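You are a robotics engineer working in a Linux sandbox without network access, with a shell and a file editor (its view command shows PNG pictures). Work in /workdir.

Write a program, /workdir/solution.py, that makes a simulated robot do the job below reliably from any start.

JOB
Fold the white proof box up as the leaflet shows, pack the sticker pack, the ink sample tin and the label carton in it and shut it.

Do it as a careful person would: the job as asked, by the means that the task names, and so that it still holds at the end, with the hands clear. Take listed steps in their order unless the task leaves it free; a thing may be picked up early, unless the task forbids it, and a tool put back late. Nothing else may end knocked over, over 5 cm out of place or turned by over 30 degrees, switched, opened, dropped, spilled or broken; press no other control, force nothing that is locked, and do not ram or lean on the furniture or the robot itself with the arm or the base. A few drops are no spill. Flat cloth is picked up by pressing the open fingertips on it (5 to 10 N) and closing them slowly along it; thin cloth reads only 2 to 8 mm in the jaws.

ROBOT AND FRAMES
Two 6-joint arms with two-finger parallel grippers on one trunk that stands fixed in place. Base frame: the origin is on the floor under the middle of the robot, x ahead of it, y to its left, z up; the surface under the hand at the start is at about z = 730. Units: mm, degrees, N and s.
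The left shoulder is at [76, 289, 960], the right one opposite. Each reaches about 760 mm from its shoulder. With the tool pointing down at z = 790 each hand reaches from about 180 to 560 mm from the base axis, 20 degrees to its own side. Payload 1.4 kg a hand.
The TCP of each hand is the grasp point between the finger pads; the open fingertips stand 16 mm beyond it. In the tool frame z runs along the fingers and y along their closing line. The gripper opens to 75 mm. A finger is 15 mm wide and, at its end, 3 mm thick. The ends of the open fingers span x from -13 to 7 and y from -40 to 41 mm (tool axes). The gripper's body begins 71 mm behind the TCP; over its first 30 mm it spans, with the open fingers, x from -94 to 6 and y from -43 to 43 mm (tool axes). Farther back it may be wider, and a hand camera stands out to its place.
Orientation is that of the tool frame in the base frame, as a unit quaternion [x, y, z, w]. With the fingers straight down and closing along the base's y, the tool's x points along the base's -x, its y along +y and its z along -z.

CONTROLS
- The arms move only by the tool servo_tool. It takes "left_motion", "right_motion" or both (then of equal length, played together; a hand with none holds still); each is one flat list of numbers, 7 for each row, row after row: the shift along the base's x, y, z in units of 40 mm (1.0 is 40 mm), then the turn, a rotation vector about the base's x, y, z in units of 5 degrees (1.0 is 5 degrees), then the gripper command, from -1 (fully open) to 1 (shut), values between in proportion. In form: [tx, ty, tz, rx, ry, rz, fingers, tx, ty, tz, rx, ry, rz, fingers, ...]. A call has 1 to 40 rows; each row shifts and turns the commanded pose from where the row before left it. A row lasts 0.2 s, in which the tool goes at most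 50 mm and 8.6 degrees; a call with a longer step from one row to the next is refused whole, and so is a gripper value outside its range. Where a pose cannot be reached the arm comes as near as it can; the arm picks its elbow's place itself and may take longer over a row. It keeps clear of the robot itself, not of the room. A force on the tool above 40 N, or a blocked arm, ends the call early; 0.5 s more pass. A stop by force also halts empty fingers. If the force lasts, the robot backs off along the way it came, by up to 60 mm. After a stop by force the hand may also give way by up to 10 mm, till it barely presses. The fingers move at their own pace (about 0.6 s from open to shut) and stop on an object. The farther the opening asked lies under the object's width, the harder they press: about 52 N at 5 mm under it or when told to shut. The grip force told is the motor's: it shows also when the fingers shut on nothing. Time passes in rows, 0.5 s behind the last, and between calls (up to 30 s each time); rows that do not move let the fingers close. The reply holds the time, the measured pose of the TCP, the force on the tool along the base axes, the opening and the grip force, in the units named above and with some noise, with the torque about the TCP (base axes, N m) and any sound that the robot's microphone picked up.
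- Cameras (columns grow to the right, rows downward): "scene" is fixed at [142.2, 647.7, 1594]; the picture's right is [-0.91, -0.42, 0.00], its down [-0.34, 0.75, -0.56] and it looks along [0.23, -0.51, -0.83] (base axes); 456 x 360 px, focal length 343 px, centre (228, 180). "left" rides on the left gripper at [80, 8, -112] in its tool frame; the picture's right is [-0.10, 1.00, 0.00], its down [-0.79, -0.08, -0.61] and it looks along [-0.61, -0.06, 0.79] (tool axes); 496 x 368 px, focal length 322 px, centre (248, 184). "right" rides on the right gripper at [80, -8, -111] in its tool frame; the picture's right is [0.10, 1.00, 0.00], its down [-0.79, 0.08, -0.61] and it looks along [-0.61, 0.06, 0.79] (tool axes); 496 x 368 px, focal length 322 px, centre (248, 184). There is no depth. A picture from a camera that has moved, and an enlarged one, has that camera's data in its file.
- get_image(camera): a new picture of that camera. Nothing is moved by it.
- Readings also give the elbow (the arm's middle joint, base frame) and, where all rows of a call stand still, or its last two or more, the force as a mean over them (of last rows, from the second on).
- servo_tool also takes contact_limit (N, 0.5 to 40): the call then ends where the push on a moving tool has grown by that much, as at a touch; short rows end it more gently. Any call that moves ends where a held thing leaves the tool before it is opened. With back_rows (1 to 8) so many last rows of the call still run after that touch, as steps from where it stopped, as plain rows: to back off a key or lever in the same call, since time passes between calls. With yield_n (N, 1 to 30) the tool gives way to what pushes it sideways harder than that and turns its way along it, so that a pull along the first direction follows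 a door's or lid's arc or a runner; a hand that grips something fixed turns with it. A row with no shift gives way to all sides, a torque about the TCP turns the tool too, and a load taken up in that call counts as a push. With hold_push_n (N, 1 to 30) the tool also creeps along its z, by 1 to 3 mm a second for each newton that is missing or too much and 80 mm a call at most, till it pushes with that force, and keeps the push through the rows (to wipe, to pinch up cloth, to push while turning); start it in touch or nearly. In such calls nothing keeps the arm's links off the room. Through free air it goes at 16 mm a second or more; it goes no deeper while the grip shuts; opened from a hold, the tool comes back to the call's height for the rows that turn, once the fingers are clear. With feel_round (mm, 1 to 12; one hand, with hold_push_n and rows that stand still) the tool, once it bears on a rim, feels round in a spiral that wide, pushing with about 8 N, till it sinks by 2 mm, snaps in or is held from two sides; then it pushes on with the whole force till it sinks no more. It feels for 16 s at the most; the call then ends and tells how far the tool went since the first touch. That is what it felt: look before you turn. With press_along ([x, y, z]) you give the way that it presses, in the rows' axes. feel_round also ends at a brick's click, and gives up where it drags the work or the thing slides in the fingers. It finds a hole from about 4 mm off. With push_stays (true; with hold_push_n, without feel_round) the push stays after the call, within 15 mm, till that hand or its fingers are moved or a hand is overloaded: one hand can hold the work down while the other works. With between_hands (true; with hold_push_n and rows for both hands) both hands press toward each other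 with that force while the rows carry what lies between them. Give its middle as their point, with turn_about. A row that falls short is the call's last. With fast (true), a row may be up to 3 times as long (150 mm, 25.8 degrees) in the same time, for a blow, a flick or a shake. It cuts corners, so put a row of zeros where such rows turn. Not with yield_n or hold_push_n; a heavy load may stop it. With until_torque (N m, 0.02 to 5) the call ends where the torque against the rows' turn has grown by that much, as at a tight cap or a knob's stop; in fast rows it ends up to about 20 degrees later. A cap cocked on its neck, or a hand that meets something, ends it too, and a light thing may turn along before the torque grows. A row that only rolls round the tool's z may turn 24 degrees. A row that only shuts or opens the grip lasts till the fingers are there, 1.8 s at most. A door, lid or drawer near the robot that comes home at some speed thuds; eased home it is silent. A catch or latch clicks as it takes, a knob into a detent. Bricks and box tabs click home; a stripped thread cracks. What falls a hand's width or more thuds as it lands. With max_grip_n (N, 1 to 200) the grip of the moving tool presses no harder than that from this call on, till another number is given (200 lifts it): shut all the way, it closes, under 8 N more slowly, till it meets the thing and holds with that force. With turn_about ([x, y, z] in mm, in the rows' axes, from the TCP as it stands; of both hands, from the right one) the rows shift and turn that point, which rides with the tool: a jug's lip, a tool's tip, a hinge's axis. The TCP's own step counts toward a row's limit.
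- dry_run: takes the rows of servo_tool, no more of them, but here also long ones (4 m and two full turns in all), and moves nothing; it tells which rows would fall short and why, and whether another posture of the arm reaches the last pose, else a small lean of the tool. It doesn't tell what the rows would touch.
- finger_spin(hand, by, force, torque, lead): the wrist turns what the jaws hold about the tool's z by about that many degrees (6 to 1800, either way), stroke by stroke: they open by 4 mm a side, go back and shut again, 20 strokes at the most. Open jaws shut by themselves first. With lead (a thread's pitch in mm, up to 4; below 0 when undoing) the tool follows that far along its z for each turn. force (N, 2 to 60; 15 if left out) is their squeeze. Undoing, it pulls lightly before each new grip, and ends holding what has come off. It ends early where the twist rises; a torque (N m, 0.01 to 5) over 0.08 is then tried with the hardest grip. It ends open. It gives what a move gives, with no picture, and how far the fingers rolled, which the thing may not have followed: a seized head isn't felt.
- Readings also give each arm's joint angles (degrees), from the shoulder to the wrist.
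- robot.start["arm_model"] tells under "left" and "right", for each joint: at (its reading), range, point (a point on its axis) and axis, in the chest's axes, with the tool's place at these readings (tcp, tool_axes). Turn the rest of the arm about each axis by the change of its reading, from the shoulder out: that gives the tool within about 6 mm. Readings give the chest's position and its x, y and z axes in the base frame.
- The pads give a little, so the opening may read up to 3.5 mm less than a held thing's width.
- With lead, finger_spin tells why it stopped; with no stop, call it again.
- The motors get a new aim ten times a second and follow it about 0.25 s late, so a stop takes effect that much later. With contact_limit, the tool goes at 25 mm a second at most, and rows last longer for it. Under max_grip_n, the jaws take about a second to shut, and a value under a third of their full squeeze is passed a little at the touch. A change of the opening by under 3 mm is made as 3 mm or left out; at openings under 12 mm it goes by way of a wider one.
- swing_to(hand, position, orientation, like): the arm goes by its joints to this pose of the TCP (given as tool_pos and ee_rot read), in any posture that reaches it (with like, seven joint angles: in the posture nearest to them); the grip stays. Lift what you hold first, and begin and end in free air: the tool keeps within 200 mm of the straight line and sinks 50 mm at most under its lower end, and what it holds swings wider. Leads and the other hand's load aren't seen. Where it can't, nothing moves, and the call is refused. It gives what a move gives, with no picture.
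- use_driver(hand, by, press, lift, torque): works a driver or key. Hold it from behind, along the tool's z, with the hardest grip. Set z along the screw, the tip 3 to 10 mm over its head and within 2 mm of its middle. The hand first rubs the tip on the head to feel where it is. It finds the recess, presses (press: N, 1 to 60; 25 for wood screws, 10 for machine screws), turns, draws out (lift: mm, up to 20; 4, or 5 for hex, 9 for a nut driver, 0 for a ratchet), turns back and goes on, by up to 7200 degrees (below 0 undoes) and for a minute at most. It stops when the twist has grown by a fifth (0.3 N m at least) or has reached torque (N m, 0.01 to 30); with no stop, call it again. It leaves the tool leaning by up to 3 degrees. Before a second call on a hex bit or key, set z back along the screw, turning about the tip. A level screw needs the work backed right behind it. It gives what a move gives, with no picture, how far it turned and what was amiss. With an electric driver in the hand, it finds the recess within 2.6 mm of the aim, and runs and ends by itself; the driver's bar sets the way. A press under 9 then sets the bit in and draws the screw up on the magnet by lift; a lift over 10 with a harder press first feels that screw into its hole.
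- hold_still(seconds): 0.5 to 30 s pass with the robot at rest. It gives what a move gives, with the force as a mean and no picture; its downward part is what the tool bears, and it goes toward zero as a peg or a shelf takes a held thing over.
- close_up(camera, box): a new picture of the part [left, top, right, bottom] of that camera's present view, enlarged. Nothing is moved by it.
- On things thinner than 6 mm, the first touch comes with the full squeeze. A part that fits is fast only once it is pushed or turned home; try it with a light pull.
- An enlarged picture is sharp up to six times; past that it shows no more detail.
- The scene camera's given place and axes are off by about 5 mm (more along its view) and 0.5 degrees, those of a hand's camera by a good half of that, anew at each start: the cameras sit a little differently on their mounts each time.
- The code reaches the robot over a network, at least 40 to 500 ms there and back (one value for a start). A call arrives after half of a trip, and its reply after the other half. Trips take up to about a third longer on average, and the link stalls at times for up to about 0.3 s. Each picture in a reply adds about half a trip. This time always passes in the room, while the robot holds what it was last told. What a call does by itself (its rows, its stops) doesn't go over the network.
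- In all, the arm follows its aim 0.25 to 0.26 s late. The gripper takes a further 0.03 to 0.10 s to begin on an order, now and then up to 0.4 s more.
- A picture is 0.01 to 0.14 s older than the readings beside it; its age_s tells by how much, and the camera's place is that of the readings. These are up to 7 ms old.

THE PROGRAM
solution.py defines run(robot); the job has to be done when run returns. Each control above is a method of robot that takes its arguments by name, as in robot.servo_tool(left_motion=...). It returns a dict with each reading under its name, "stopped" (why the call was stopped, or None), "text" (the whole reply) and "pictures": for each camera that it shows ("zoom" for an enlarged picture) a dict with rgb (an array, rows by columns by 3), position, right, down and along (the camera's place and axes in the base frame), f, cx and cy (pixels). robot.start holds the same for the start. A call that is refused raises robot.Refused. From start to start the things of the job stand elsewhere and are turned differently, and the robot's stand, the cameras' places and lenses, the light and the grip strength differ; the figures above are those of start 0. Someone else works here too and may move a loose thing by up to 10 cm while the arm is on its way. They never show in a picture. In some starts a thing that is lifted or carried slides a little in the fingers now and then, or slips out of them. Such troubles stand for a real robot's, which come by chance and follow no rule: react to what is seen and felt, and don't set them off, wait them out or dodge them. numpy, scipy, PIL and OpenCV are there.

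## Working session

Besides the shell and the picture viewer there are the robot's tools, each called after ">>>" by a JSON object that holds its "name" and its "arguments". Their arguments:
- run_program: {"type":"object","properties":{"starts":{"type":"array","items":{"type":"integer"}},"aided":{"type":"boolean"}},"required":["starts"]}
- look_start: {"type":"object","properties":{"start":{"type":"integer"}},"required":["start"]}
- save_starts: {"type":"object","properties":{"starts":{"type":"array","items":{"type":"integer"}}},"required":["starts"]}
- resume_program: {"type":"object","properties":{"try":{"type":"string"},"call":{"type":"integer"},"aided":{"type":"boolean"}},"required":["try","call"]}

Start 0 reads:
time: 0.0
left_tool_pos: [321.4, 86.4, 943.9]
left_ee_rot: [0.003, 1.0, -0.002, -0.001]
left_contact_force: [0.2, 0.6, 0.0]
left_wrist_torque: [0.01, -0.04, 0.02]
left_gripper_width: 75.0
left_gripper_force: 0.0
left_joint angles: [34.9, 22.4, 0.0, 86.0, 71.5, 89.7, 34.6]
left_elbow: [159.1, 231.0, 1203.8]
right_tool_pos: [361.2, -155.8, 943.2]
right_ee_rot: [-0.001, 1.0, 0.003, -0.002]
right_contact_force: [0.6, 0.0, -0.6]
right_wrist_torque: [-0.04, 0.03, 0.05]
right_gripper_width: 75.0
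right_gripper_force: 0.1
right_joint angles: [22.5, 22.9, 0.0, 85.4, 71.7, 89.6, 22.4]
right_elbow: [172.9, -253.1, 1202.9]
chest position: [0.1, -0.1, 960.1]
chest axes: [[1.0, -0.0004, 0.0], [0.0004, 1.0, 0.0], [0.0, 0.0, 1.0]]
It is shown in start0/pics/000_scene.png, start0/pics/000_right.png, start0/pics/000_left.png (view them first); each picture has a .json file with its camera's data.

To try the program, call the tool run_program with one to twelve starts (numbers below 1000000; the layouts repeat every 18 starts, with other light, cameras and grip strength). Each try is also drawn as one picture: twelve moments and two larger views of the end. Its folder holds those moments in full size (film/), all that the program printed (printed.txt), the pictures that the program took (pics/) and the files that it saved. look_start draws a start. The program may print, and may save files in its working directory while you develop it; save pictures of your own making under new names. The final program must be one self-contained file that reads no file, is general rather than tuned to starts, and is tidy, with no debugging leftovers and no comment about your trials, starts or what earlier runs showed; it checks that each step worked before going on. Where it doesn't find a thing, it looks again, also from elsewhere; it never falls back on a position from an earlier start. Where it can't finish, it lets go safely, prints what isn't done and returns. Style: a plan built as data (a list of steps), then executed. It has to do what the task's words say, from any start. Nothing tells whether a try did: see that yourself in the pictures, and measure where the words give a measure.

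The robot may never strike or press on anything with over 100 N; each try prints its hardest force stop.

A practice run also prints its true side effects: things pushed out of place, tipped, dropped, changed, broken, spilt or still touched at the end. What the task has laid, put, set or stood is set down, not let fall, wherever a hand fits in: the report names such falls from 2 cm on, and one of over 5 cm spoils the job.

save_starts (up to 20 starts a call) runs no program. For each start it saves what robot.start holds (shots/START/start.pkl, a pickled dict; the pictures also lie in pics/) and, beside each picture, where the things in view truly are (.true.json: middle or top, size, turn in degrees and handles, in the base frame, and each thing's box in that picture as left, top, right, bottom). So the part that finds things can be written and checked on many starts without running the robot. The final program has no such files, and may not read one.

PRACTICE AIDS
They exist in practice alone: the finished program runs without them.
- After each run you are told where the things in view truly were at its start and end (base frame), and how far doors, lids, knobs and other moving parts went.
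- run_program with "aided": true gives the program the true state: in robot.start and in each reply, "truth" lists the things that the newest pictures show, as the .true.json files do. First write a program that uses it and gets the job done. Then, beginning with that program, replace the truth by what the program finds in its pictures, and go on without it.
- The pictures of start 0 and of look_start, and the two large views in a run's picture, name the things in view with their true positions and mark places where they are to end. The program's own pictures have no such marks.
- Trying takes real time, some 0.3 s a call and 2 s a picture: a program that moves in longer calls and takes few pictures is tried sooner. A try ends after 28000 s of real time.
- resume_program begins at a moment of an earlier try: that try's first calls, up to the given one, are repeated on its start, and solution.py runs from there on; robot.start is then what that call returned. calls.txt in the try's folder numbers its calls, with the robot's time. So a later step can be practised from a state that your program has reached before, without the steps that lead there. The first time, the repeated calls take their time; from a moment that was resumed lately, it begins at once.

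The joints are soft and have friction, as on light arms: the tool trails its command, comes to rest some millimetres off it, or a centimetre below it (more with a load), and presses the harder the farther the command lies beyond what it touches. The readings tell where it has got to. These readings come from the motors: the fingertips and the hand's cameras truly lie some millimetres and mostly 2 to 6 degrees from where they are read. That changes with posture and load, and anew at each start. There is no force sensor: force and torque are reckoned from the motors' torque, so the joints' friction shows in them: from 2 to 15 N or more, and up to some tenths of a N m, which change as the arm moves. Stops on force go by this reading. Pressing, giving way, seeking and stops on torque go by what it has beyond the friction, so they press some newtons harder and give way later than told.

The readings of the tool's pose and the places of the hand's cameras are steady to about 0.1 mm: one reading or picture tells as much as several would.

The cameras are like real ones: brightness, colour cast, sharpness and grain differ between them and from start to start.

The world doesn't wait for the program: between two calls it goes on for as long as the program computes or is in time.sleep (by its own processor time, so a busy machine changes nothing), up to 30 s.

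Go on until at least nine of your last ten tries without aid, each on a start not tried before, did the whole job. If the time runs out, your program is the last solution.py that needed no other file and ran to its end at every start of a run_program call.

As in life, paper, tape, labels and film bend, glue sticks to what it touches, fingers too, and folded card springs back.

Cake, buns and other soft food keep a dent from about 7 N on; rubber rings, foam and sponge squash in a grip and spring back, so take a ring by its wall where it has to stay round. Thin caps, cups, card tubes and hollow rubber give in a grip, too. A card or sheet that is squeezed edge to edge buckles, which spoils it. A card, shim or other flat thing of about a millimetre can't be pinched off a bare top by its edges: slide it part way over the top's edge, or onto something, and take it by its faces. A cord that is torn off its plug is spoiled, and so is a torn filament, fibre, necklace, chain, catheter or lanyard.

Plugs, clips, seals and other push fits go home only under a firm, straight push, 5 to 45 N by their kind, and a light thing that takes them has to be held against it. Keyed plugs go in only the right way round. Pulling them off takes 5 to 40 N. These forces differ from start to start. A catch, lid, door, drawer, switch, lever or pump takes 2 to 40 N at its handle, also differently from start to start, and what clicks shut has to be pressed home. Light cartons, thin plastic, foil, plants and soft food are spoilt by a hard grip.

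```bash
cd /workdir; ls -laR . | head -50; cat start0/pics/*.json; nproc; free -g; python3 -V
```

```text
.:
total 16
drwxr-xr-x  4 agent agent 4096 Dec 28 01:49 .
drwxr-xr-x 22 root  root  4096 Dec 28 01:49 ..
drwxr-xr-x  2 agent agent 4096 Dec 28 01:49 pics
drwxr-xr-x  3 agent agent 4096 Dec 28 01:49 start0

./pics:
total 8
drwxr-xr-x 2 agent agent 4096 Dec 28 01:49 .
drwxr-xr-x 4 agent agent 4096 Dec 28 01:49 ..

./start0:
total 12
drwxr-xr-x 3 agent agent 4096 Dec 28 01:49 .
drwxr-xr-x 4 agent agent 4096 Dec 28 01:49 ..
drwxr-xr-x 2 agent agent 4096 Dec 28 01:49 pics

./start0/pics:
total 856
drwxr-xr-x 2 agent agent   4096 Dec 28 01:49 .
drwxr-xr-x 3 agent agent   4096 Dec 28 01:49 ..
-rw-r--r-- 1 agent agent    196 Jan  1  1970 000_left.json
-rw-r--r-- 1 agent agent 271865 Jan  1  1970 000_left.png
-rw-r--r-- 1 agent agent    196 Jan  1  1970 000_right.json
-rw-r--r-- 1 agent agent 296422 Jan  1  1970 000_right.png
-rw-r--r-- 1 agent agent    196 Jan  1  1970 000_scene.json
-rw-r--r-- 1 agent agent 280199 Jan  1  1970 000_scene.png
{"position": [241.5, 95.2, 1055.2], "right": [0.1031, 0.9947, -0.0059], "down": [0.7864, -0.0779, 0.6127], "along": [0.609, -0.0679, -0.7902], "f": 321.9, "cx": 248.0, "cy": 184.0, "age_s": 0.028}{"position": [280.9, -164.7, 1055.1], "right": [-0.0995, 0.9951, 0.0058], "down": [0.788, 0.0753, 0.6111], "along": [0.6076, 0.0653, -0.7915], "f": 321.9, "cx": 248.0, "cy": 184.0, "age_s": 0.043}{"position": [142.2, 647.7, 1594.0], "right": [-0.9097, -0.4154, 0.0], "down": [-0.3433, 0.7519, -0.5629], "along": [0.2338, -0.512, -0.8265], "f": 343.4, "cx": 228.0, "cy": 180.0, "age_s": 0.062}2
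               total        used        free      shared  buff/cache   available
Mem:               3           0           3           0           0           3
Swap:              0           0           0
Python 3.13.15
```

View /workdir/start0/pics/000_scene.png

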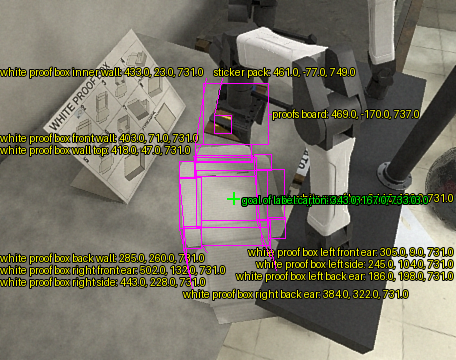

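View /workdir/start0/pics/000_left.png

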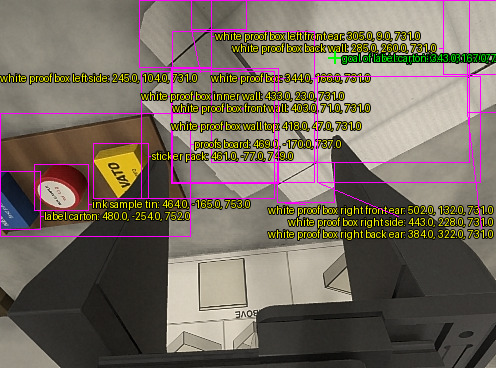

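View /workdir/start0/pics/000_right.png

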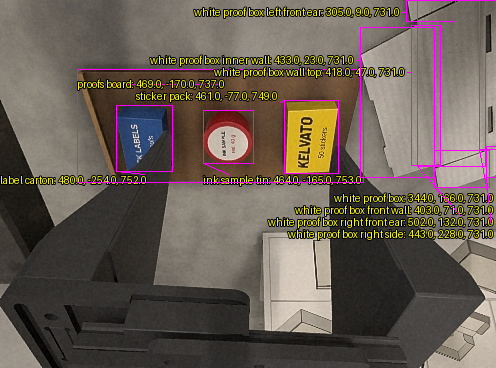

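>>> {"name": "save_starts", "arguments": {"starts": [0,1,2,3,4,5,6,7,8,9,10,11,12,13,14,15,16,17]}}

```text
shots/0: start.pkl, pics/000_scene.true.json, pics/000_right.true.json, pics/000_left.true.json
shots/1: start.pkl, pics/000_scene.true.json, pics/000_right.true.json, pics/000_left.true.json
shots/2: start.pkl, pics/000_scene.true.json, pics/000_right.true.json, pics/000_left.true.json
shots/3: start.pkl, pics/000_scene.true.json, pics/000_right.true.json, pics/000_left.true.json
shots/4: start.pkl, pics/000_scene.true.json, pics/000_right.true.json, pics/000_left.true.json
shots/5: start.pkl, pics/000_scene.true.json, pics/000_right.true.json, pics/000_left.true.json
shots/6: start.pkl, pics/000_scene.true.json, pics/000_right.true.json, pics/000_left.true.json
shots/7: start.pkl, pics/000_scene.true.json, pics/000_right.true.json, pics/000_left.true.json
shots/8: start.pkl, pics/000_scene.true.json, pics/000_right.true.json, pics/000_left.true.json
shots/9: start.pkl, pics/000_scene.true.json, pics/000_right.true.json, pics/000_left.true.json
shots/10: start.pkl, pics/000_scene.true.json, pics/000_right.true.json, pics/000_left.true.json
shots/11: start.pkl, pics/000_scene.true.json, pics/000_right.true.json, pics/000_left.true.json
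shots/12: start.pkl, pics/000_scene.true.json, pics/000_right.true.json, pics/000_left.true.json
shots/13: start.pkl, pics/000_scene.true.json, pics/000_right.true.json, pics/000_left.true.json
shots/14: start.pkl, pics/000_scene.true.json, pics/000_right.true.json, pics/000_left.true.json
shots/15: start.pkl, pics/000_scene.true.json, pics/000_right.true.json, pics/000_left.true.json
shots/16: start.pkl, pics/000_scene.true.json, pics/000_right.true.json, pics/000_left.true.json
shots/17: start.pkl, pics/000_scene.true.json, pics/000_right.true.json, pics/000_left.true.json
```

```bash
cd /workdir; ls -R shots/0; cat shots/0/pics/000_scene.true.json; echo; python3 -c "
import pickle
d=pickle.load(open('shots/0/start.pkl','rb'))
for k,v in d.items():
    if k=='pictures':
        for c,p in v.items(): print(c,{a:(b if a!='rgb' else b.shape) for a,b in p.items()})
    else: print(k,':',v)
"
```

```text
shots/0:
pics
start.pkl

shots/0/pics:
000_left.json
000_left.png
000_left.true.json
000_right.json
000_right.png
000_right.true.json
000_scene.json
000_scene.png
000_scene.true.json
{"time_s": 0.0, "things": [{"name": "white proof box", "centre": [344.0, 166.0, 731.0], "size": [183.0, 173.0, 3.0], "yaw": 32.0, "tilt": 0, "foot_top_z": [730.0, 733.0], "box": [196, 170, 267, 227]}, {"name": "sticker pack", "centre": [461.0, -77.0, 749.0], "size": [80.0, 50.0, 20.0], "yaw": -172.0, "tilt": 0, "foot_top_z": [739.0, 759.0], "box": [214, 115, 231, 133]}, {"name": "white proof box inside", "top": [343.0, 167.0, 733.0], "size": [156.0, 136.0], "yaw": 32.0}, {"name": "ink sample tin", "centre": [464.0, -165.0, 753.0], "size": [52.0, 52.0, 28.0], "yaw": -175.0, "tilt": 0, "foot_top_z": [739.0, 767.0]}, {"name": "label carton", "centre": [480.0, -254.0, 752.0], "size": [75.0, 45.0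, 26.0], "yaw": -179.0, "tilt": 0, "foot_top_z": [739.0, 765.0]}, {"name": "white proof box left front ear", "centre": [305.0, 9.0, 731.0], "handles": [[325.0, -5.0, 731.0]], "moves": "turns", "axis": [-0.85, -0.53, 0.0], "pivot": [289.0, 33.0, 731.0], "now": -0.0, "shut_open": [90.0, 0.0], "box": [254, 154, 271, 170]}, {"name": "white proof box left side", "centre": [245.0, 104.0, 731.0], "moves": "turns", "axis": [-0.53, 0.85, 0.0], "pivot": [266.0, 117.0, 731.0], "now": 0.0, "shut_open": [90.0, 0.0], "box": [256, 169, 284, 219]}, {"name": "white proof box front wall", "centre": [403.0, 71.0, 731.0], "moves": "turns", "axis": [-0.85, -0.53, 0.0], "pivot": [390.0, 92.0, 731.0], "now": -0.0, "shut_open": [90.0, 0.0], "box": [194, 157, 256, 176]}, {"name": "proofs board", "centre": [469.0, -170.0, 737.0], "size": [140.0, 280.0, 15.0], "yaw": -175.0, "tilt": 0, "foot_top_z": [730.0, 745.0], "box": [203, 83, 268, 144]}, {"name": "white proof box wall top", "centre": [418.0, 47.0, 731.0], "moves": "turns", "axis": [-0.85, -0.53, 0.0], "pivot": [416.0, 50.0, 731.0], "now": -0.0, "shut_open": [90.0, 0.0], "box": [196, 155, 252, 162]}, {"name": "white proof box inner wall", "centre": [433.0, 23.0, 731.0], "handles": [[442.0, 9.0, 731.0]], "moves": "turns", "axis": [-0.85, -0.53, 0.0], "pivot": [420.0, 44.0, 731.0], "now": -0.0, "shut_open": [90.0, 0.0], "box": [195, 144, 251, 161]}, {"name": "white proof box left back ear", "centre": [186.0, 198.0, 731.0], "handles": [[183.0, 222.0, 731.0]], "moves": "turns", "axis": [0.85, 0.53, 0.0], "pivot": [200.0, 174.0, 731.0], "now": 0.0, "shut_open": [90.0, 0.0], "box": [268, 217, 285, 238]}, {"name": "white proof box back wall", "centre": [285.0, 260.0, 731.0], "moves": "turns", "axis": [0.85, 0.53, 0.0], "pivot": [298.0, 239.0, 731.0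], "now": -0.0, "shut_open": [90.0, 0.0], "box": [201, 220, 270, 245]}, {"name": "white proof box right front ear", "centre": [502.0, 132.0, 731.0], "handles": [[511.0, 111.0, 731.0]], "moves": "turns", "axis": [-0.85, -0.53, 0.0], "pivot": [487.0, 157.0, 731.0], "now": -0.0, "shut_open": [90.0, 0.0], "box": [179, 161, 195, 178]}, {"name": "white proof box right side", "centre": [443.0, 228.0, 731.0], "moves": "turns", "axis": [0.53, -0.85, 0.0], "pivot": [421.0, 214.0, 731.0], "now": -0.0, "shut_open": [90.0, 0.0], "box": [179, 177, 201, 228]}, {"name": "white proof box right back ear", "centre": [384.0, 322.0, 731.0], "handles": [[369.0, 338.0, 731.0]], "moves": "turns", "axis": [0.85, 0.53, 0.0], "pivot": [399.0, 298.0, 731.0], "now": 0.0, "shut_open": [90.0, 0.0], "box": [183, 226, 201, 248]}]}
stopped : None
text : time: 0.0
left_tool_pos: [321.4, 86.4, 943.9]
left_ee_rot: [0.003, 1.0, -0.002, -0.001]
left_contact_force: [0.2, 0.6, 0.0]
left_wrist_torque: [0.01, -0.04, 0.02]
left_gripper_width: 75.0
left_gripper_force: 0.0
left_joint angles: [34.9, 22.4, 0.0, 86.0, 71.5, 89.7, 34.6]
left_elbow: [159.1, 231.0, 1203.8]
right_tool_pos: [361.2, -155.8, 943.2]
right_ee_rot: [-0.001, 1.0, 0.003, -0.002]
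right_contact_force: [0.6, 0.0, -0.6]
right_wrist_torque: [-0.04, 0.03, 0.05]
right_gripper_width: 75.0
right_gripper_force: 0.1
right_joint angles: [22.5, 22.9, 0.0, 85.4, 71.7, 89.6, 22.4]
right_elbow: [172.9, -253.1, 1202.9]
chest position: [0.1, -0.1, 960.1]
chest axes: [[1.0, -0.0004, 0.0], [0.0004, 1.0, 0.0], [0.0, 0.0, 1.0]]
time : 0.0
left_tool_pos : [321.4, 86.4, 943.9]
left_ee_rot : [0.003, 1.0, -0.002, -0.001]
left_contact_force : [0.2, 0.6, 0.0]
left_wrist_torque : [0.01, -0.04, 0.02]
left_gripper_width : 75.0
left_gripper_force : 0.0
left_joint angles : [34.9, 22.4, 0.0, 86.0, 71.5, 89.7, 34.6]
left_elbow : [159.1, 231.0, 1203.8]
right_tool_pos : [361.2, -155.8, 943.2]
right_ee_rot : [-0.001, 1.0, 0.003, -0.002]
right_contact_force : [0.6, 0.0, -0.6]
right_wrist_torque : [-0.04, 0.03, 0.05]
right_gripper_width : 75.0
right_gripper_force : 0.1
right_joint angles : [22.5, 22.9, 0.0, 85.4, 71.7, 89.6, 22.4]
right_elbow : [172.9, -253.1, 1202.9]
chest position : [0.1, -0.1, 960.1]
chest axes : [[1.0, -0.0004, 0.0], [0.0004, 1.0, 0.0], [0.0, 0.0, 1.0]]
scene {'position': array([ 142.2,  647.7, 1594. ]), 'right': array([-0.9097, -0.4154,  0.    ]), 'down': array([-0.3433,  0.7519, -0.5629]), 'along': array([ 0.2338, -0.512 , -0.8265]), 'f': 343.4, 'cx': 228.0, 'cy': 180.0, 'age_s': 0.062, 'rgb': (360, 456, 3)}
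right {'position': array([ 280.9, -164.7, 1055.1]), 'right': array([-0.0995,  0.9951,  0.0058]), 'down': array([0.788 , 0.0753, 0.6111]), 'along': array([ 0.6076,  0.0653, -0.7915]), 'f': 321.9, 'cx': 248.0, 'cy': 184.0, 'age_s': 0.043, 'rgb': (368, 496, 3)}
left {'position': array([ 241.5,   95.2, 1055.2]), 'right': array([ 0.1031,  0.9947, -0.0059]), 'down': array([ 0.7864, -0.0779,  0.6127]), 'along': array([ 0.609 , -0.0679, -0.7902]), 'f': 321.9, 'cx': 248.0, 'cy': 184.0, 'age_s': 0.028, 'rgb': (368, 496, 3)}
arm_model : {'left': {'at': [34.86, 22.39, 0.0, 85.96, 71.52, 89.7, 34.58], 'range': [[-148.0, 173.0], [-88.0, 118.0], [0.0, 0.0], [2.0, 175.0], [-88.0, 88.0], [2.0, 178.0], [-118.0, 118.0]], 'point': [[60.0, 300.0, -40.9], [76.4, 288.5, 0.0], [76.4, 288.5, 0.0], [158.9, 231.1, 244.1], [365.2, 87.3, 223.9], [397.8, 64.7, 150.0], [365.3, 87.0, 114.6]], 'axis': [[0.0, 0.0, -1.0], [0.5716, 0.8205, 0.0], [0.0, 0.0, 0.0], [0.5716, 0.8205, 0.0], [0.5716, 0.8205, 0.0], [0.8205, -0.5716, 0.0024], [0.001, 0.0057, 1.0]], 'slides': [False, False, False, False, False, False, False], 'tcp': [321.2, 86.5, -16.3], 'tool_axes': [[-1.0, 0.0049, 0.001], [0.0049, 1.0, -0.0057], [-0.001, -0.0057, -1.0]]}, 'right': {'at': [22.55, 22.91, 0.0, 85.38, 71.74, 89.64, 22.38], 'range': [[-148.0, 173.0], [-88.0, 118.0], [0.0, 0.0], [2.0, 175.0], [-88.0, 88.0], [2.0, 178.0], [-118.0, 118.0]], 'point': [[60.0, -300.0, -40.9], [78.5, -292.3, 0.0], [78.5, -292.3, 0.0], [173.4, -252.9, 243.2], [405.6, -156.5, 223.3], [442.1, -141.4, 149.3], [405.5, -156.3, 114.0]], 'axis': [[0.0, 0.0, 1.0], [-0.3834, 0.9236, 0.0], [0.0, 0.0, 0.0], [-0.3834, 0.9236, 0.0], [-0.3834, 0.9236, 0.0], [-0.9236, -0.3834, 0.0004], [-0.0028, 0.0057, -1.0]], 'slides': [False, False, False, False, False, False, False], 'tcp':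 [361.1, -155.7, -16.9], 'tool_axes': [[-1.0, -0.0029, 0.0028], [-0.0029, 1.0, 0.0057], [-0.0028, 0.0057, -1.0]]}}
```

```bash
cd /workdir; python3 -c "
from PIL import Image
for part in range(2):
  W=Image.new('RGB',(456*3,360*3))
  for i in range(9):
    W.paste(Image.open(f'shots/{i+9*part}/pics/000_scene.png'),((i%3)*456,(i//3)*360))
  W.save(f'/tmp/m{part}.png')
Image.open('shots/0/pics/000_scene.png').resize((456*3,360*3),Image.LANCZOS).save('/tmp/s0.png')
"
```

```text
(no output)
```

View /tmp/m0.png

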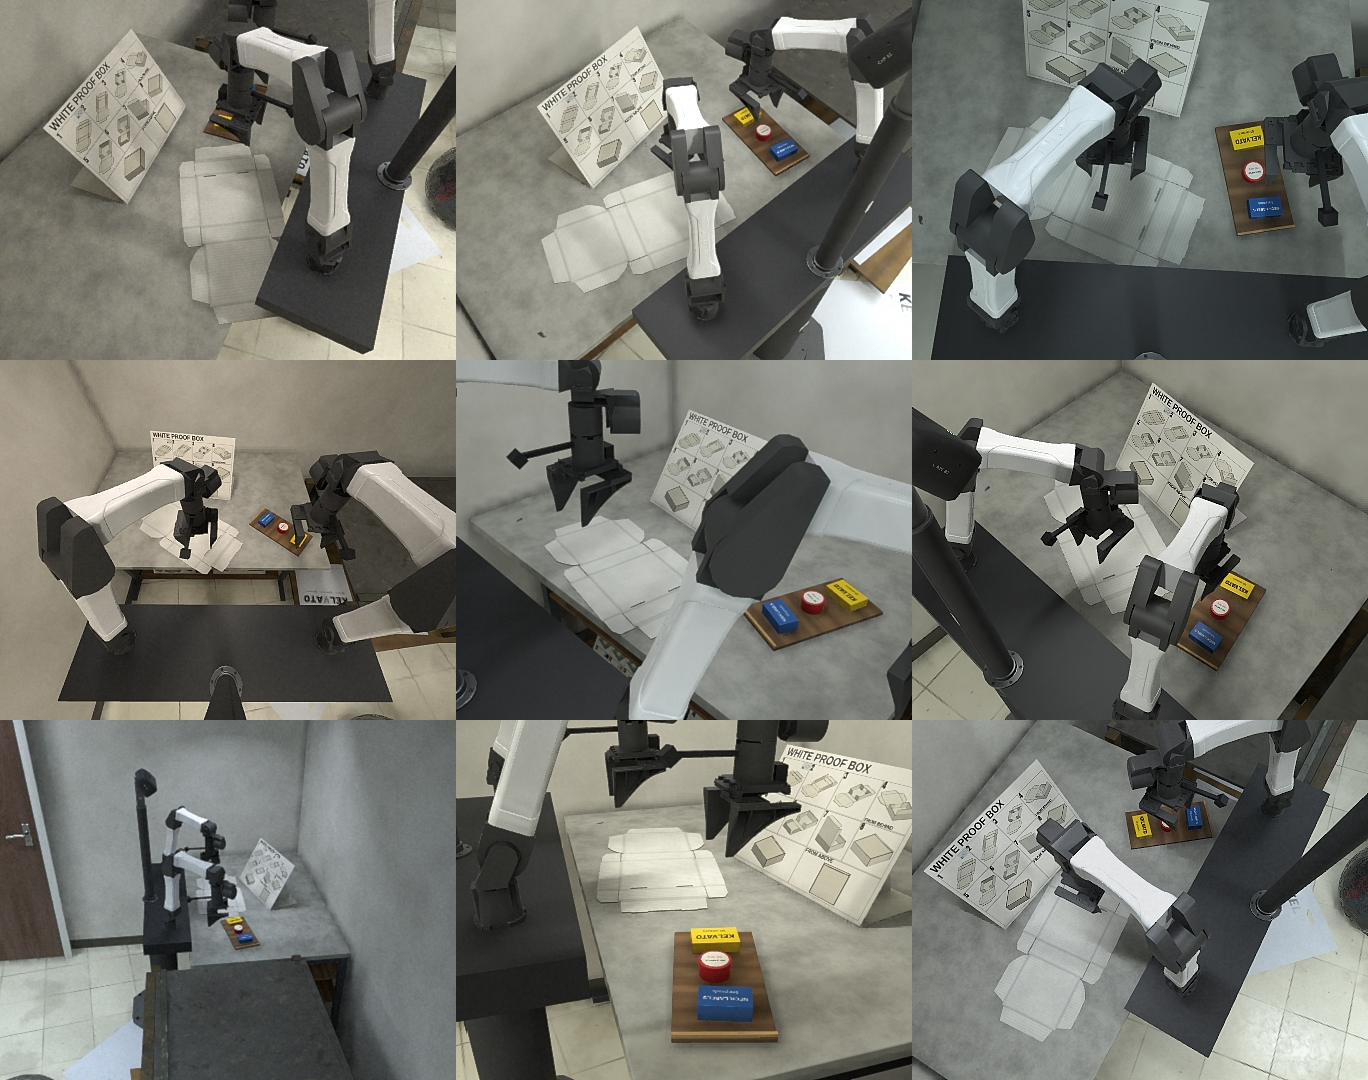

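View /tmp/m1.png

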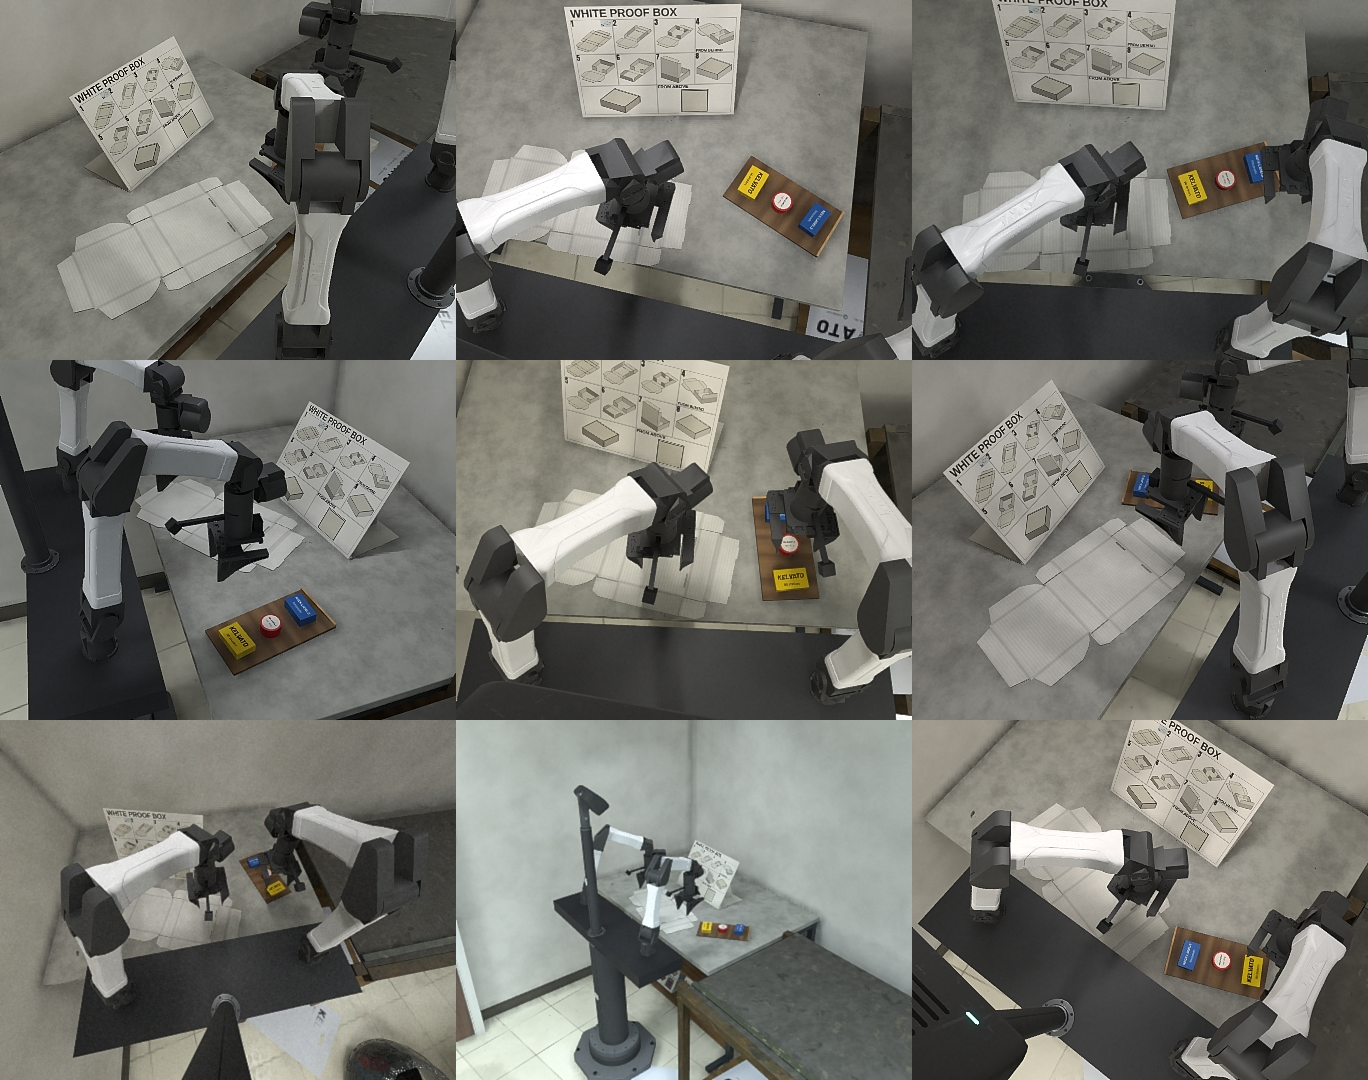

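View /tmp/s0.png

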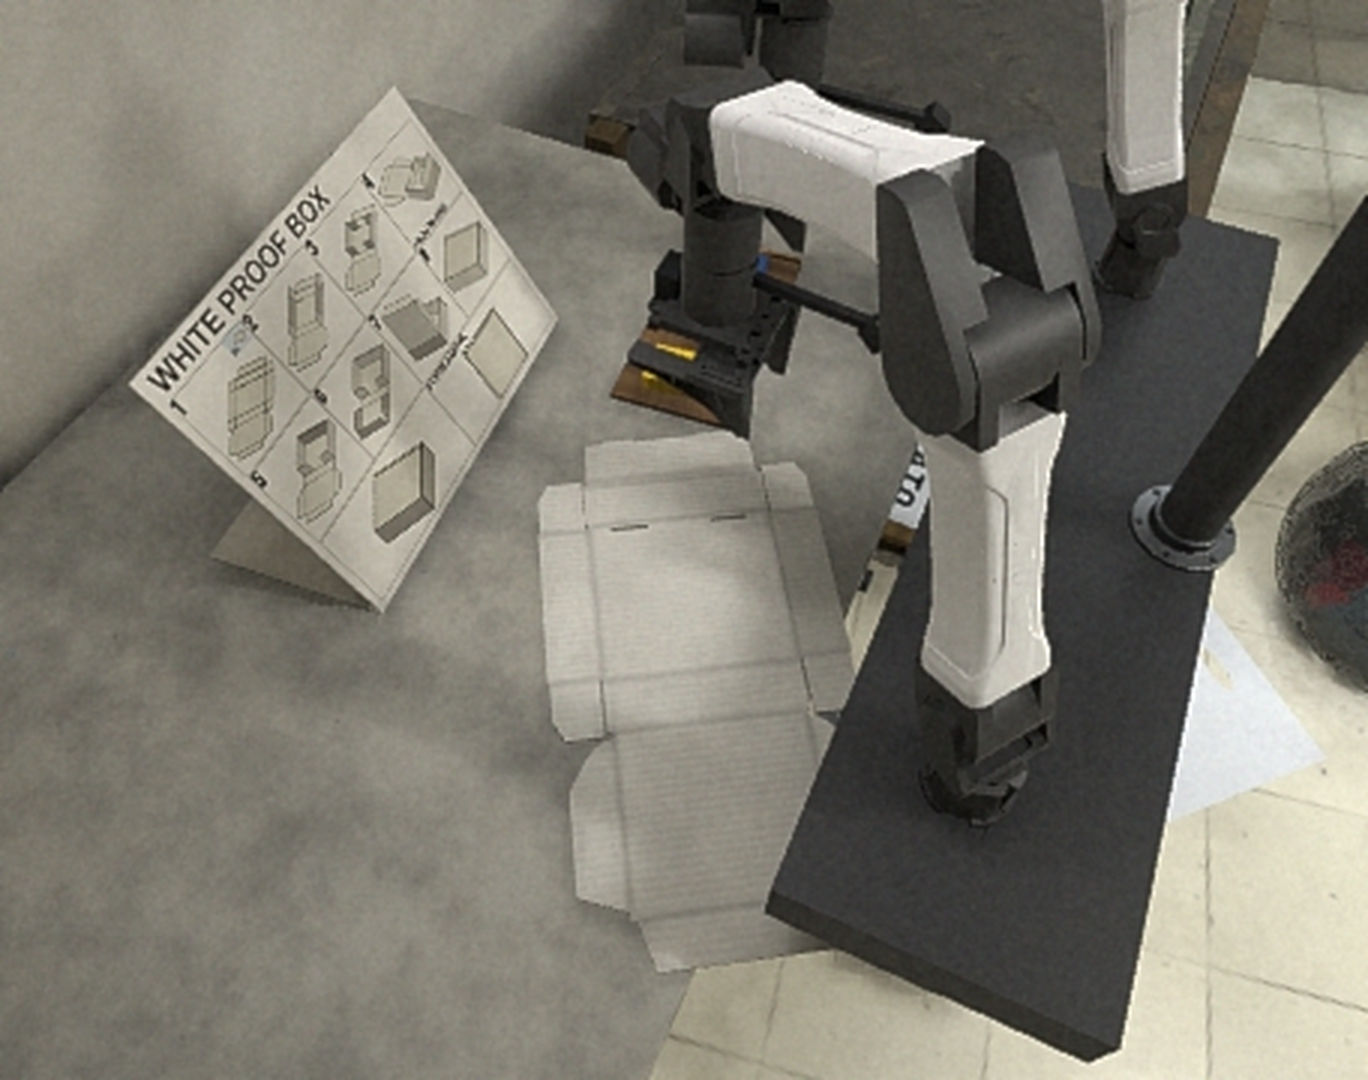

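```bash
cd /workdir; cat > solution.py <<'E'
def run(robot):
    robot.close_up(camera="scene", box=[100,0,295,125])
    robot.close_up(camera="scene", box=[110,12,200,54])
    robot.close_up(camera="scene", box=[195,12,290,56])
    robot.close_up(camera="scene", box=[112,50,200,88])
    robot.close_up(camera="scene", box=[195,50,290,88])
    robot.close_up(camera="scene", box=[115,82,290,120])
E
python3 - <<'E'
import json,pickle
for s in range(18):
    th={}
    for c in ['scene','left','right']:
        for t in json.load(open(f'shots/{s}/pics/000_{c}.true.json'))['things']:
            th[t['name']]=t
    d=pickle.load(open(f'shots/{s}/start.pkl','rb'))
    print('---',s,d['left_tool_pos'],d['right_tool_pos'],d['chest position'], d['pictures']['scene']['position'],d['pictures']['scene']['f'])
    for n,t in th.items():
        if 'size' in t: print('   ',n,t.get('centre',t.get('top')),t['size'],t['yaw'],t.get('foot_top_z'))
    if s==0: names=set()
    names|=set(th)
print(names)
E
```

```text
--- 0 [321.4, 86.4, 943.9] [361.2, -155.8, 943.2] [0.1, -0.1, 960.1] [ 142.2  647.7 1594. ] 343.4
    white proof box [344.0, 166.0, 731.0] [183.0, 173.0, 3.0] 32.0 [730.0, 733.0]
    sticker pack [461.0, -77.0, 749.0] [80.0, 50.0, 20.0] -172.0 [739.0, 759.0]
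    white proof box inside [343.0, 167.0, 733.0] [156.0, 136.0] 32.0 None
    ink sample tin [464.0, -165.0, 753.0] [52.0, 52.0, 28.0] -175.0 [739.0, 767.0]
    label carton [480.0, -254.0, 752.0] [75.0, 45.0, 26.0] -179.0 [739.0, 765.0]
    proofs board [469.0, -170.0, 737.0] [140.0, 280.0, 15.0] -175.0 [730.0, 745.0]
--- 1 [320.3, 93.4, 944.8] [348.3, -185.8, 944.0] [0.0, -0.0, 959.9] [-227.3  608.8 1969.4] 494.5
    white proof box [367.0, 178.0, 731.0] [183.0, 173.0, 3.0] -17.0 [730.0, 733.0]
    sticker pack [481.0, -272.0, 749.0] [80.0, 50.0, 20.0] 86.0 [739.0, 759.0]
    white proof box inside [368.0, 180.0, 733.0] [156.0, 136.0] -17.0 None
    ink sample tin [394.0, -257.0, 753.0] [52.0, 52.0, 28.0] 83.0 [739.0, 767.0]
    label carton [304.0, -255.0, 752.0] [75.0, 45.0, 26.0] 79.0 [739.0, 765.0]
    proofs board [389.0, -261.0, 737.0] [140.0, 280.0, 15.0] 83.0 [730.0, 745.0]
--- 2 [324.7, 85.4, 966.4] [318.5, -232.6, 1008.8] [0.2, 0.1, 959.9] [ 114.4   23.3 1756.2] 426.2
    white proof box [322.0, 91.0, 731.0] [183.0, 173.0, 3.0] -19.0 [730.0, 733.0]
    sticker pack [495.0, -217.0, 749.0] [80.0, 50.0, 20.0] 105.0 [739.0, 759.0]
    white proof box inside [323.0, 93.0, 733.0] [156.0, 136.0] -19.0 None
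    ink sample tin [408.0, -229.0, 753.0] [52.0, 52.0, 28.0] 102.0 [739.0, 767.0]
    label carton [322.0, -256.0, 752.0] [75.0, 45.0, 26.0] 98.0 [739.0, 765.0]
    proofs board [404.0, -235.0, 737.0] [140.0, 280.0, 15.0] 102.0 [730.0, 745.0]
--- 3 [321.4, 94.2, 972.5] [303.2, -250.4, 1008.3] [-0.1, -0.0, 960.0] [2.5000e+01 1.0000e-01 1.4891e+03] 184.5
    white proof box [504.0, 132.0, 731.0] [183.0, 173.0, 3.0] -34.0 [730.0, 733.0]
    sticker pack [485.0, -334.0, 749.0] [80.0, 50.0, 20.0] -37.0 [739.0, 759.0]
    white proof box inside [505.0, 133.0, 733.0] [156.0, 136.0] -34.0 None
    ink sample tin [546.0, -270.0, 753.0] [52.0, 52.0, 28.0] -40.0 [739.0, 767.0]
    label carton [597.0, -196.0, 752.0] [75.0, 45.0, 26.0] -44.0 [739.0, 765.0]
    proofs board [545.0, -263.0, 737.0] [140.0, 280.0, 15.0] -40.0 [730.0, 745.0]
--- 4 [260.0, 84.6, 1012.6] [313.2, -539.9, 946.8] [0.1, 0.0, 960.1] [-155.4 -605.8 1432.8] 494.5
    white proof box [451.0, 147.0, 731.0] [183.0, 173.0, 3.0] -10.0 [730.0, 733.0]
    sticker pack [724.0, -247.0, 749.0] [80.0, 50.0, 20.0] 71.0 [739.0, 759.0]
    white proof box inside [451.0, 149.0, 733.0] [156.0, 136.0] -10.0 None
    ink sample tin [645.0, -210.0, 753.0] [52.0, 52.0, 28.0] 68.0 [739.0, 767.0]
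    label carton [558.0, -185.0, 752.0] [75.0, 45.0, 26.0] 64.0 [739.0, 765.0]
--- 5 [268.5, 44.6, 967.1] [338.5, -202.2, 982.2] [0.1, 0.1, 960.1] [-135.2 -492.7 1930.9] 494.5
    white proof box [410.0, 108.0, 731.0] [183.0, 173.0, 3.0] -23.0 [730.0, 733.0]
    sticker pack [542.0, -231.0, 749.0] [80.0, 50.0, 20.0] 101.0 [739.0, 759.0]
    white proof box inside [411.0, 110.0, 733.0] [156.0, 136.0] -23.0 None
    ink sample tin [454.0, -239.0, 753.0] [52.0, 52.0, 28.0] 98.0 [739.0, 767.0]
    label carton [366.0, -262.0, 752.0] [75.0, 45.0, 26.0] 94.0 [739.0, 765.0]
    proofs board [450.0, -245.0, 737.0] [140.0, 280.0, 15.0] 98.0 [730.0, 745.0]
--- 6 [262.0, 72.8, 996.7] [245.4, -478.7, 1015.8] [0.0, -0.1, 960.1] [   96.2 -2411.5  2325.3] 494.5
    white proof box [366.0, 137.0, 731.0] [183.0, 173.0, 3.0] 0.0 [730.0, 733.0]
    sticker pack [417.0, -124.0, 749.0] [80.0, 50.0, 20.0] -167.0 [739.0, 759.0]
    white proof box inside [366.0, 138.0, 733.0] [156.0, 136.0] 0.0 None
    ink sample tin [428.0, -211.0, 753.0] [52.0, 52.0, 28.0] -170.0 [739.0, 767.0]
    label carton [453.0, -298.0, 752.0] [75.0, 45.0, 26.0] -174.0 [739.0, 765.0]
--- 7 [273.6, 12.1, 944.4] [382.7, -301.9, 943.1] [0.0, 0.1, 960.2] [ 128.2 -957.2 1186.1] 494.5
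    white proof box [381.0, 82.0, 731.0] [183.0, 173.0, 3.0] -11.0 [730.0, 733.0]
    sticker pack [390.0, -270.0, 749.0] [80.0, 50.0, 20.0] 167.0 [739.0, 759.0]
    white proof box inside [381.0, 84.0, 733.0] [156.0, 136.0] -11.0 None
    ink sample tin [361.0, -353.0, 753.0] [52.0, 52.0, 28.0] 164.0 [739.0, 767.0]
    label carton [344.0, -442.0, 752.0] [75.0, 45.0, 26.0] 160.0 [739.0, 765.0]
    proofs board [364.0, -359.0, 737.0] [140.0, 280.0, 15.0] 164.0 [730.0, 745.0]
--- 8 [320.5, 228.0, 1009.7] [265.2, -60.6, 988.8] [0.1, 0.0, 959.9] [ 119.4  416.3 1819.5] 355.6
    white proof box [425.0, 293.0, 731.0] [183.0, 173.0, 3.0] 5.0 [730.0, 733.0]
    sticker pack [408.0, -102.0, 749.0] [80.0, 50.0, 20.0] 131.0 [739.0, 759.0]
    white proof box inside [425.0, 295.0, 733.0] [156.0, 136.0] 5.0 None
    ink sample tin [336.0, -153.0, 753.0] [52.0, 52.0, 28.0] 128.0 [739.0, 767.0]
    label carton [271.0, -215.0, 752.0] [75.0, 45.0, 26.0] 124.0 [739.0, 765.0]
    proofs board [335.0, -160.0, 737.0] [140.0, 280.0, 15.0] 128.0 [730.0, 745.0]
--- 9 [268.3, 45.2, 944.0] [324.4, -224.4, 1006.7] [-0.2, 0.2, 960.2] [ -26.5  567.7 1559.1] 390.5
    white proof box [474.0, 153.0, 731.0] [183.0, 173.0, 3.0] -15.0 [730.0, 733.0]
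    sticker pack [500.0, -378.0, 749.0] [80.0, 50.0, 20.0] 29.0 [739.0, 759.0]
    white proof box inside [475.0, 154.0, 733.0] [156.0, 136.0] -15.0 None
    ink sample tin [466.0, -297.0, 753.0] [52.0, 52.0, 28.0] 26.0 [739.0, 767.0]
    label carton [419.0, -220.0, 752.0] [75.0, 45.0, 26.0] 22.0 [739.0, 765.0]
    proofs board [460.0, -294.0, 737.0] [140.0, 280.0, 15.0] 26.0 [730.0, 745.0]
--- 10 [269.4, 42.1, 988.5] [215.2, -505.3, 1018.2] [-0.2, 0.0, 960.0] [  70.8 -101.2 1839. ] 450.2
    white proof box [382.0, 142.0, 731.0] [183.0, 173.0, 3.0] 3.0 [730.0, 733.0]
    sticker pack [514.0, -198.0, 749.0] [80.0, 50.0, 20.0] 161.0 [739.0, 759.0]
    white proof box inside [382.0, 144.0, 733.0] [156.0, 136.0] 3.0 None
    ink sample tin [476.0, -277.0, 753.0] [52.0, 52.0, 28.0] 158.0 [739.0, 767.0]
    label carton [450.0, -364.0, 752.0] [75.0, 45.0, 26.0] 154.0 [739.0, 765.0]
--- 11 [272.1, -26.0, 946.5] [359.5, -404.0, 943.8] [-0.0, -0.0, 959.9] [ 172.8 -102.1 1765.2] 401.4
    white proof box [343.0, 19.0, 731.0] [183.0, 173.0, 3.0] 6.0 [730.0, 733.0]
    sticker pack [423.0, -231.0, 749.0] [80.0, 50.0, 20.0] -158.0 [739.0, 759.0]
    white proof box inside [343.0, 20.0, 733.0] [156.0, 136.0] 6.0 None
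    ink sample tin [447.0, -316.0, 753.0] [52.0, 52.0, 28.0] -161.0 [739.0, 767.0]
    label carton [485.0, -399.0, 752.0] [75.0, 45.0, 26.0] -165.0 [739.0, 765.0]
    proofs board [453.0, -320.0, 737.0] [140.0, 280.0, 15.0] -161.0 [730.0, 745.0]
--- 12 [262.1, 72.7, 987.5] [324.8, -223.4, 942.9] [-0.0, -0.1, 960.0] [ 108.7 -969.2 1652.7] 494.5
    white proof box [481.0, 125.0, 731.0] [183.0, 173.0, 3.0] 36.0 [730.0, 733.0]
    sticker pack [351.0, -285.0, 749.0] [80.0, 50.0, 20.0] -76.0 [739.0, 759.0]
    white proof box inside [480.0, 126.0, 733.0] [156.0, 136.0] 36.0 None
    ink sample tin [438.0, -273.0, 753.0] [52.0, 52.0, 28.0] -79.0 [739.0, 767.0]
    label carton [525.0, -247.0, 752.0] [75.0, 45.0, 26.0] -83.0 [739.0, 765.0]
    proofs board [442.0, -267.0, 737.0] [140.0, 280.0, 15.0] -79.0 [730.0, 745.0]
--- 13 [271.5, 35.5, 943.5] [321.1, -230.4, 942.9] [-0.1, -0.2, 960.0] [  55.1  -17.5 1715.4] 399.6
    white proof box [362.0, 59.0, 731.0] [183.0, 173.0, 3.0] -11.0 [730.0, 733.0]
    sticker pack [306.0, -268.0, 749.0] [80.0, 50.0, 20.0] -82.0 [739.0, 759.0]
    white proof box inside [362.0, 61.0, 733.0] [156.0, 136.0] -11.0 None
    ink sample tin [394.0, -265.0, 753.0] [52.0, 52.0, 28.0] -85.0 [739.0, 767.0]
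    label carton [483.0, -249.0, 752.0] [75.0, 45.0, 26.0] -89.0 [739.0, 765.0]
    proofs board [398.0, -260.0, 737.0] [140.0, 280.0, 15.0] -85.0 [730.0, 745.0]
--- 14 [315.4, 102.5, 969.0] [355.6, -169.9, 943.0] [0.0, -0.1, 960.0] [  99.3  597.5 1616.6] 410.4
    white proof box [484.0, 165.0, 731.0] [183.0, 173.0, 3.0] -13.0 [730.0, 733.0]
    sticker pack [419.0, -212.0, 749.0] [80.0, 50.0, 20.0] -62.0 [739.0, 759.0]
    white proof box inside [484.0, 166.0, 733.0] [156.0, 136.0] -13.0 None
    ink sample tin [502.0, -180.0, 753.0] [52.0, 52.0, 28.0] -65.0 [739.0, 767.0]
    label carton [580.0, -134.0, 752.0] [75.0, 45.0, 26.0] -69.0 [739.0, 765.0]
    proofs board [504.0, -173.0, 737.0] [140.0, 280.0, 15.0] -65.0 [730.0, 745.0]
--- 15 [273.7, -7.0, 945.1] [303.7, -251.7, 943.8] [0.1, -0.1, 960.1] [  16.2  -11.7 1481.8] 174.5
    white proof box [302.0, 73.0, 731.0] [183.0, 173.0, 3.0] -21.0 [730.0, 733.0]
    sticker pack [386.0, -317.0, 749.0] [80.0, 50.0, 20.0] -71.0 [739.0, 759.0]
    white proof box inside [302.0, 74.0, 733.0] [156.0, 136.0] -21.0 None
    ink sample tin [472.0, -298.0, 753.0] [52.0, 52.0, 28.0] -74.0 [739.0, 767.0]
    label carton [556.0, -265.0, 752.0] [75.0, 45.0, 26.0] -78.0 [739.0, 765.0]
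    proofs board [476.0, -292.0, 737.0] [140.0, 280.0, 15.0] -74.0 [730.0, 745.0]
--- 16 [314.5, 107.5, 943.3] [336.8, -204.4, 942.8] [-0.1, -0.1, 960.0] [ -969.8 -1903.6  2199.2] 494.5
    white proof box [454.0, 100.0, 731.0] [183.0, 173.0, 3.0] -12.0 [730.0, 733.0]
    sticker pack [530.0, -173.0, 749.0] [80.0, 50.0, 20.0] -135.0 [739.0, 759.0]
    white proof box inside [454.0, 102.0, 733.0] [156.0, 136.0] -12.0 None
    ink sample tin [585.0, -242.0, 753.0] [52.0, 52.0, 28.0] -138.0 [739.0, 767.0]
    label carton [651.0, -303.0, 752.0] [75.0, 45.0, 26.0] -142.0 [739.0, 765.0]
    proofs board [592.0, -242.0, 737.0] [140.0, 280.0, 15.0] -138.0 [730.0, 745.0]
--- 17 [275.3, 13.2, 939.5] [336.0, -321.4, 943.0] [0.1, -0.1, 960.0] [ 102.7 -136.7 1797.2] 373.6
    white proof box [283.0, 120.0, 731.0] [183.0, 173.0, 3.0] -15.0 [730.0, 733.0]
    sticker pack [351.0, -342.0, 749.0] [80.0, 50.0, 20.0] 24.0 [739.0, 759.0]
    white proof box inside [284.0, 121.0, 733.0] [156.0, 136.0] -15.0 None
    ink sample tin [324.0, -258.0, 753.0] [52.0, 52.0, 28.0] 21.0 [739.0, 767.0]
    label carton [283.0, -177.0, 752.0] [75.0, 45.0, 26.0] 17.0 [739.0, 765.0]
    proofs board [318.0, -255.0, 737.0] [140.0, 280.0, 15.0] 21.0 [730.0, 745.0]
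{'white proof box inner wall', 'sticker pack', 'white proof box inside', 'white proof box lid', 'white proof box back wall', 'proofs board', 'white proof box right back ear', 'white proof box lid flap', 'white proof box wall top', 'white proof box front wall', 'white proof box left side', 'ink sample tin', 'label carton', 'white proof box left back ear', 'white proof box right front ear', 'white proof box', 'white proof box left front ear', 'white proof box right side', 'white proof box left lid wing'}
```

>>> {"name": "run_program", "arguments": {"starts": [10]}}

```text
start 10: the program ran to its end; ended at 1 s after 6 calls; force stops 0; side effects: none; picture: runs/002_start10/film.png
truly, at the start (base frame, mm): white proof box middle [382.0, 142.0, 731.0], turned 3.0 degrees; sticker pack middle [514.0, -198.0, 749.0], turned 161.0 degrees; white proof box inside top [382.0, 144.0, 733.0], turned 3.0 degrees; ink sample tin middle [476.0, -277.0, 753.0], turned 158.0 degrees; label carton middle [450.0, -364.0, 752.0], turned 154.0 degrees; white proof box left front ear middle [272.0, 23.0, 731.0], turned to -0.0 degrees (shut 90.0, open 0.0); white proof box left side middle [265.0, 135.0, 731.0], turned to -0.0 degrees (shut 90.0, open 0.0); white proof box front wall middle [389.0, 31.0, 731.0], turned to -0.0 degrees (shut 90.0, open 0.0); white proof box wall top middle [390.0, 3.0, 731.0], turned to -0.0 degrees (shut 90.0, open 0.0); white proof box inner wall middle [392.0, -25.0, 731.0], turned to -0.0 degrees (shut 90.0, open 0.0); white proof box left back ear middle [259.0, 246.0, 731.0], turned to 0.0 degrees (shut 90.0, open 0.0); white proof box right front ear middle [505.0, 37.0, 731.0], turned to -0.0 degrees (shut 90.0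, open 0.0); white proof box back wall middle [375.0, 254.0, 731.0], turned to -0.0 degrees (shut 90.0, open 0.0); white proof box right side middle [498.0, 150.0, 731.0], turned to 0.0 degrees (shut 90.0, open 0.0); white proof box right back ear middle [491.0, 261.0, 731.0], turned to 0.0 degrees (shut 90.0, open 0.0); white proof box left lid wing middle [262.0, 357.0, 731.0], turned to 0.0 degrees (shut 90.0, open 0.0)
truly, at the end (base frame, mm): white proof box middle [382.0, 142.0, 731.0], turned 3.0 degrees; sticker pack middle [514.0, -198.0, 749.0], turned 161.0 degrees; white proof box inside top [382.0, 144.0, 733.0], turned 3.0 degrees; ink sample tin middle [476.0, -277.0, 753.0], turned 158.0 degrees; label carton middle [450.0, -364.0, 752.0], turned 154.0 degrees; white proof box left front ear middle [272.0, 23.0, 731.0], turned to -0.0 degrees (shut 90.0, open 0.0); white proof box left side middle [265.0, 135.0, 731.0], turned to -0.0 degrees (shut 90.0, open 0.0); white proof box front wall middle [389.0, 31.0, 731.0], turned to -0.0 degrees (shut 90.0, open 0.0); white proof box wall top middle [390.0, 3.0, 731.0], turned to -0.0 degrees (shut 90.0, open 0.0); white proof box inner wall middle [392.0, -25.0, 731.0], turned to -0.0 degrees (shut 90.0, open 0.0); white proof box left back ear middle [259.0, 246.0, 731.0], turned to 0.0 degrees (shut 90.0, open 0.0); white proof box right front ear middle [505.0, 37.0, 731.0], turned to -0.0 degrees (shut 90.0, open 0.0); white proof box back wall middle [375.0, 254.0, 731.0], turned to -0.0 degrees (shut 90.0, open 0.0); white proof box right side middle [498.0, 150.0, 731.0], turned to 0.0 degrees (shut 90.0, open 0.0); white proof box right back ear middle [491.0, 261.0, 731.0], turned to 0.0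 degrees (shut 90.0, open 0.0); white proof box left lid wing middle [262.0, 357.0, 731.0], turned to 0.0 degrees (shut 90.0, open 0.0)
truly, parts that move: white proof box left front ear turns from 90 (shut) to 0 (open) degrees: -0 at the start, -0 to -0 on the way, -0 at the end; white proof box left side turns from 90 (shut) to 0 (open) degrees: -0 at the start, -0 to -0 on the way, -0 at the end; white proof box front wall turns from 90 (shut) to 0 (open) degrees: -0 at the start, -0 to -0 on the way, -0 at the end; white proof box wall top turns from 90 (shut) to 0 (open) degrees: -0 at the start, -0 to -0 on the way, -0 at the end; white proof box inner wall turns from 90 (shut) to 0 (open) degrees: -0 at the start, -0 to -0 on the way, -0 at the end; white proof box left back ear turns from 90 (shut) to 0 (open) degrees: 0 at the start, 0 to 0 on the way, 0 at the end; white proof box right front ear turns from 90 (shut) to 0 (open) degrees: -0 at the start, -0 to -0 on the way, -0 at the end; white proof box back wall turns from 90 (shut) to 0 (open) degrees: -0 at the start, -0 to -0 on the way, -0 at the end
```

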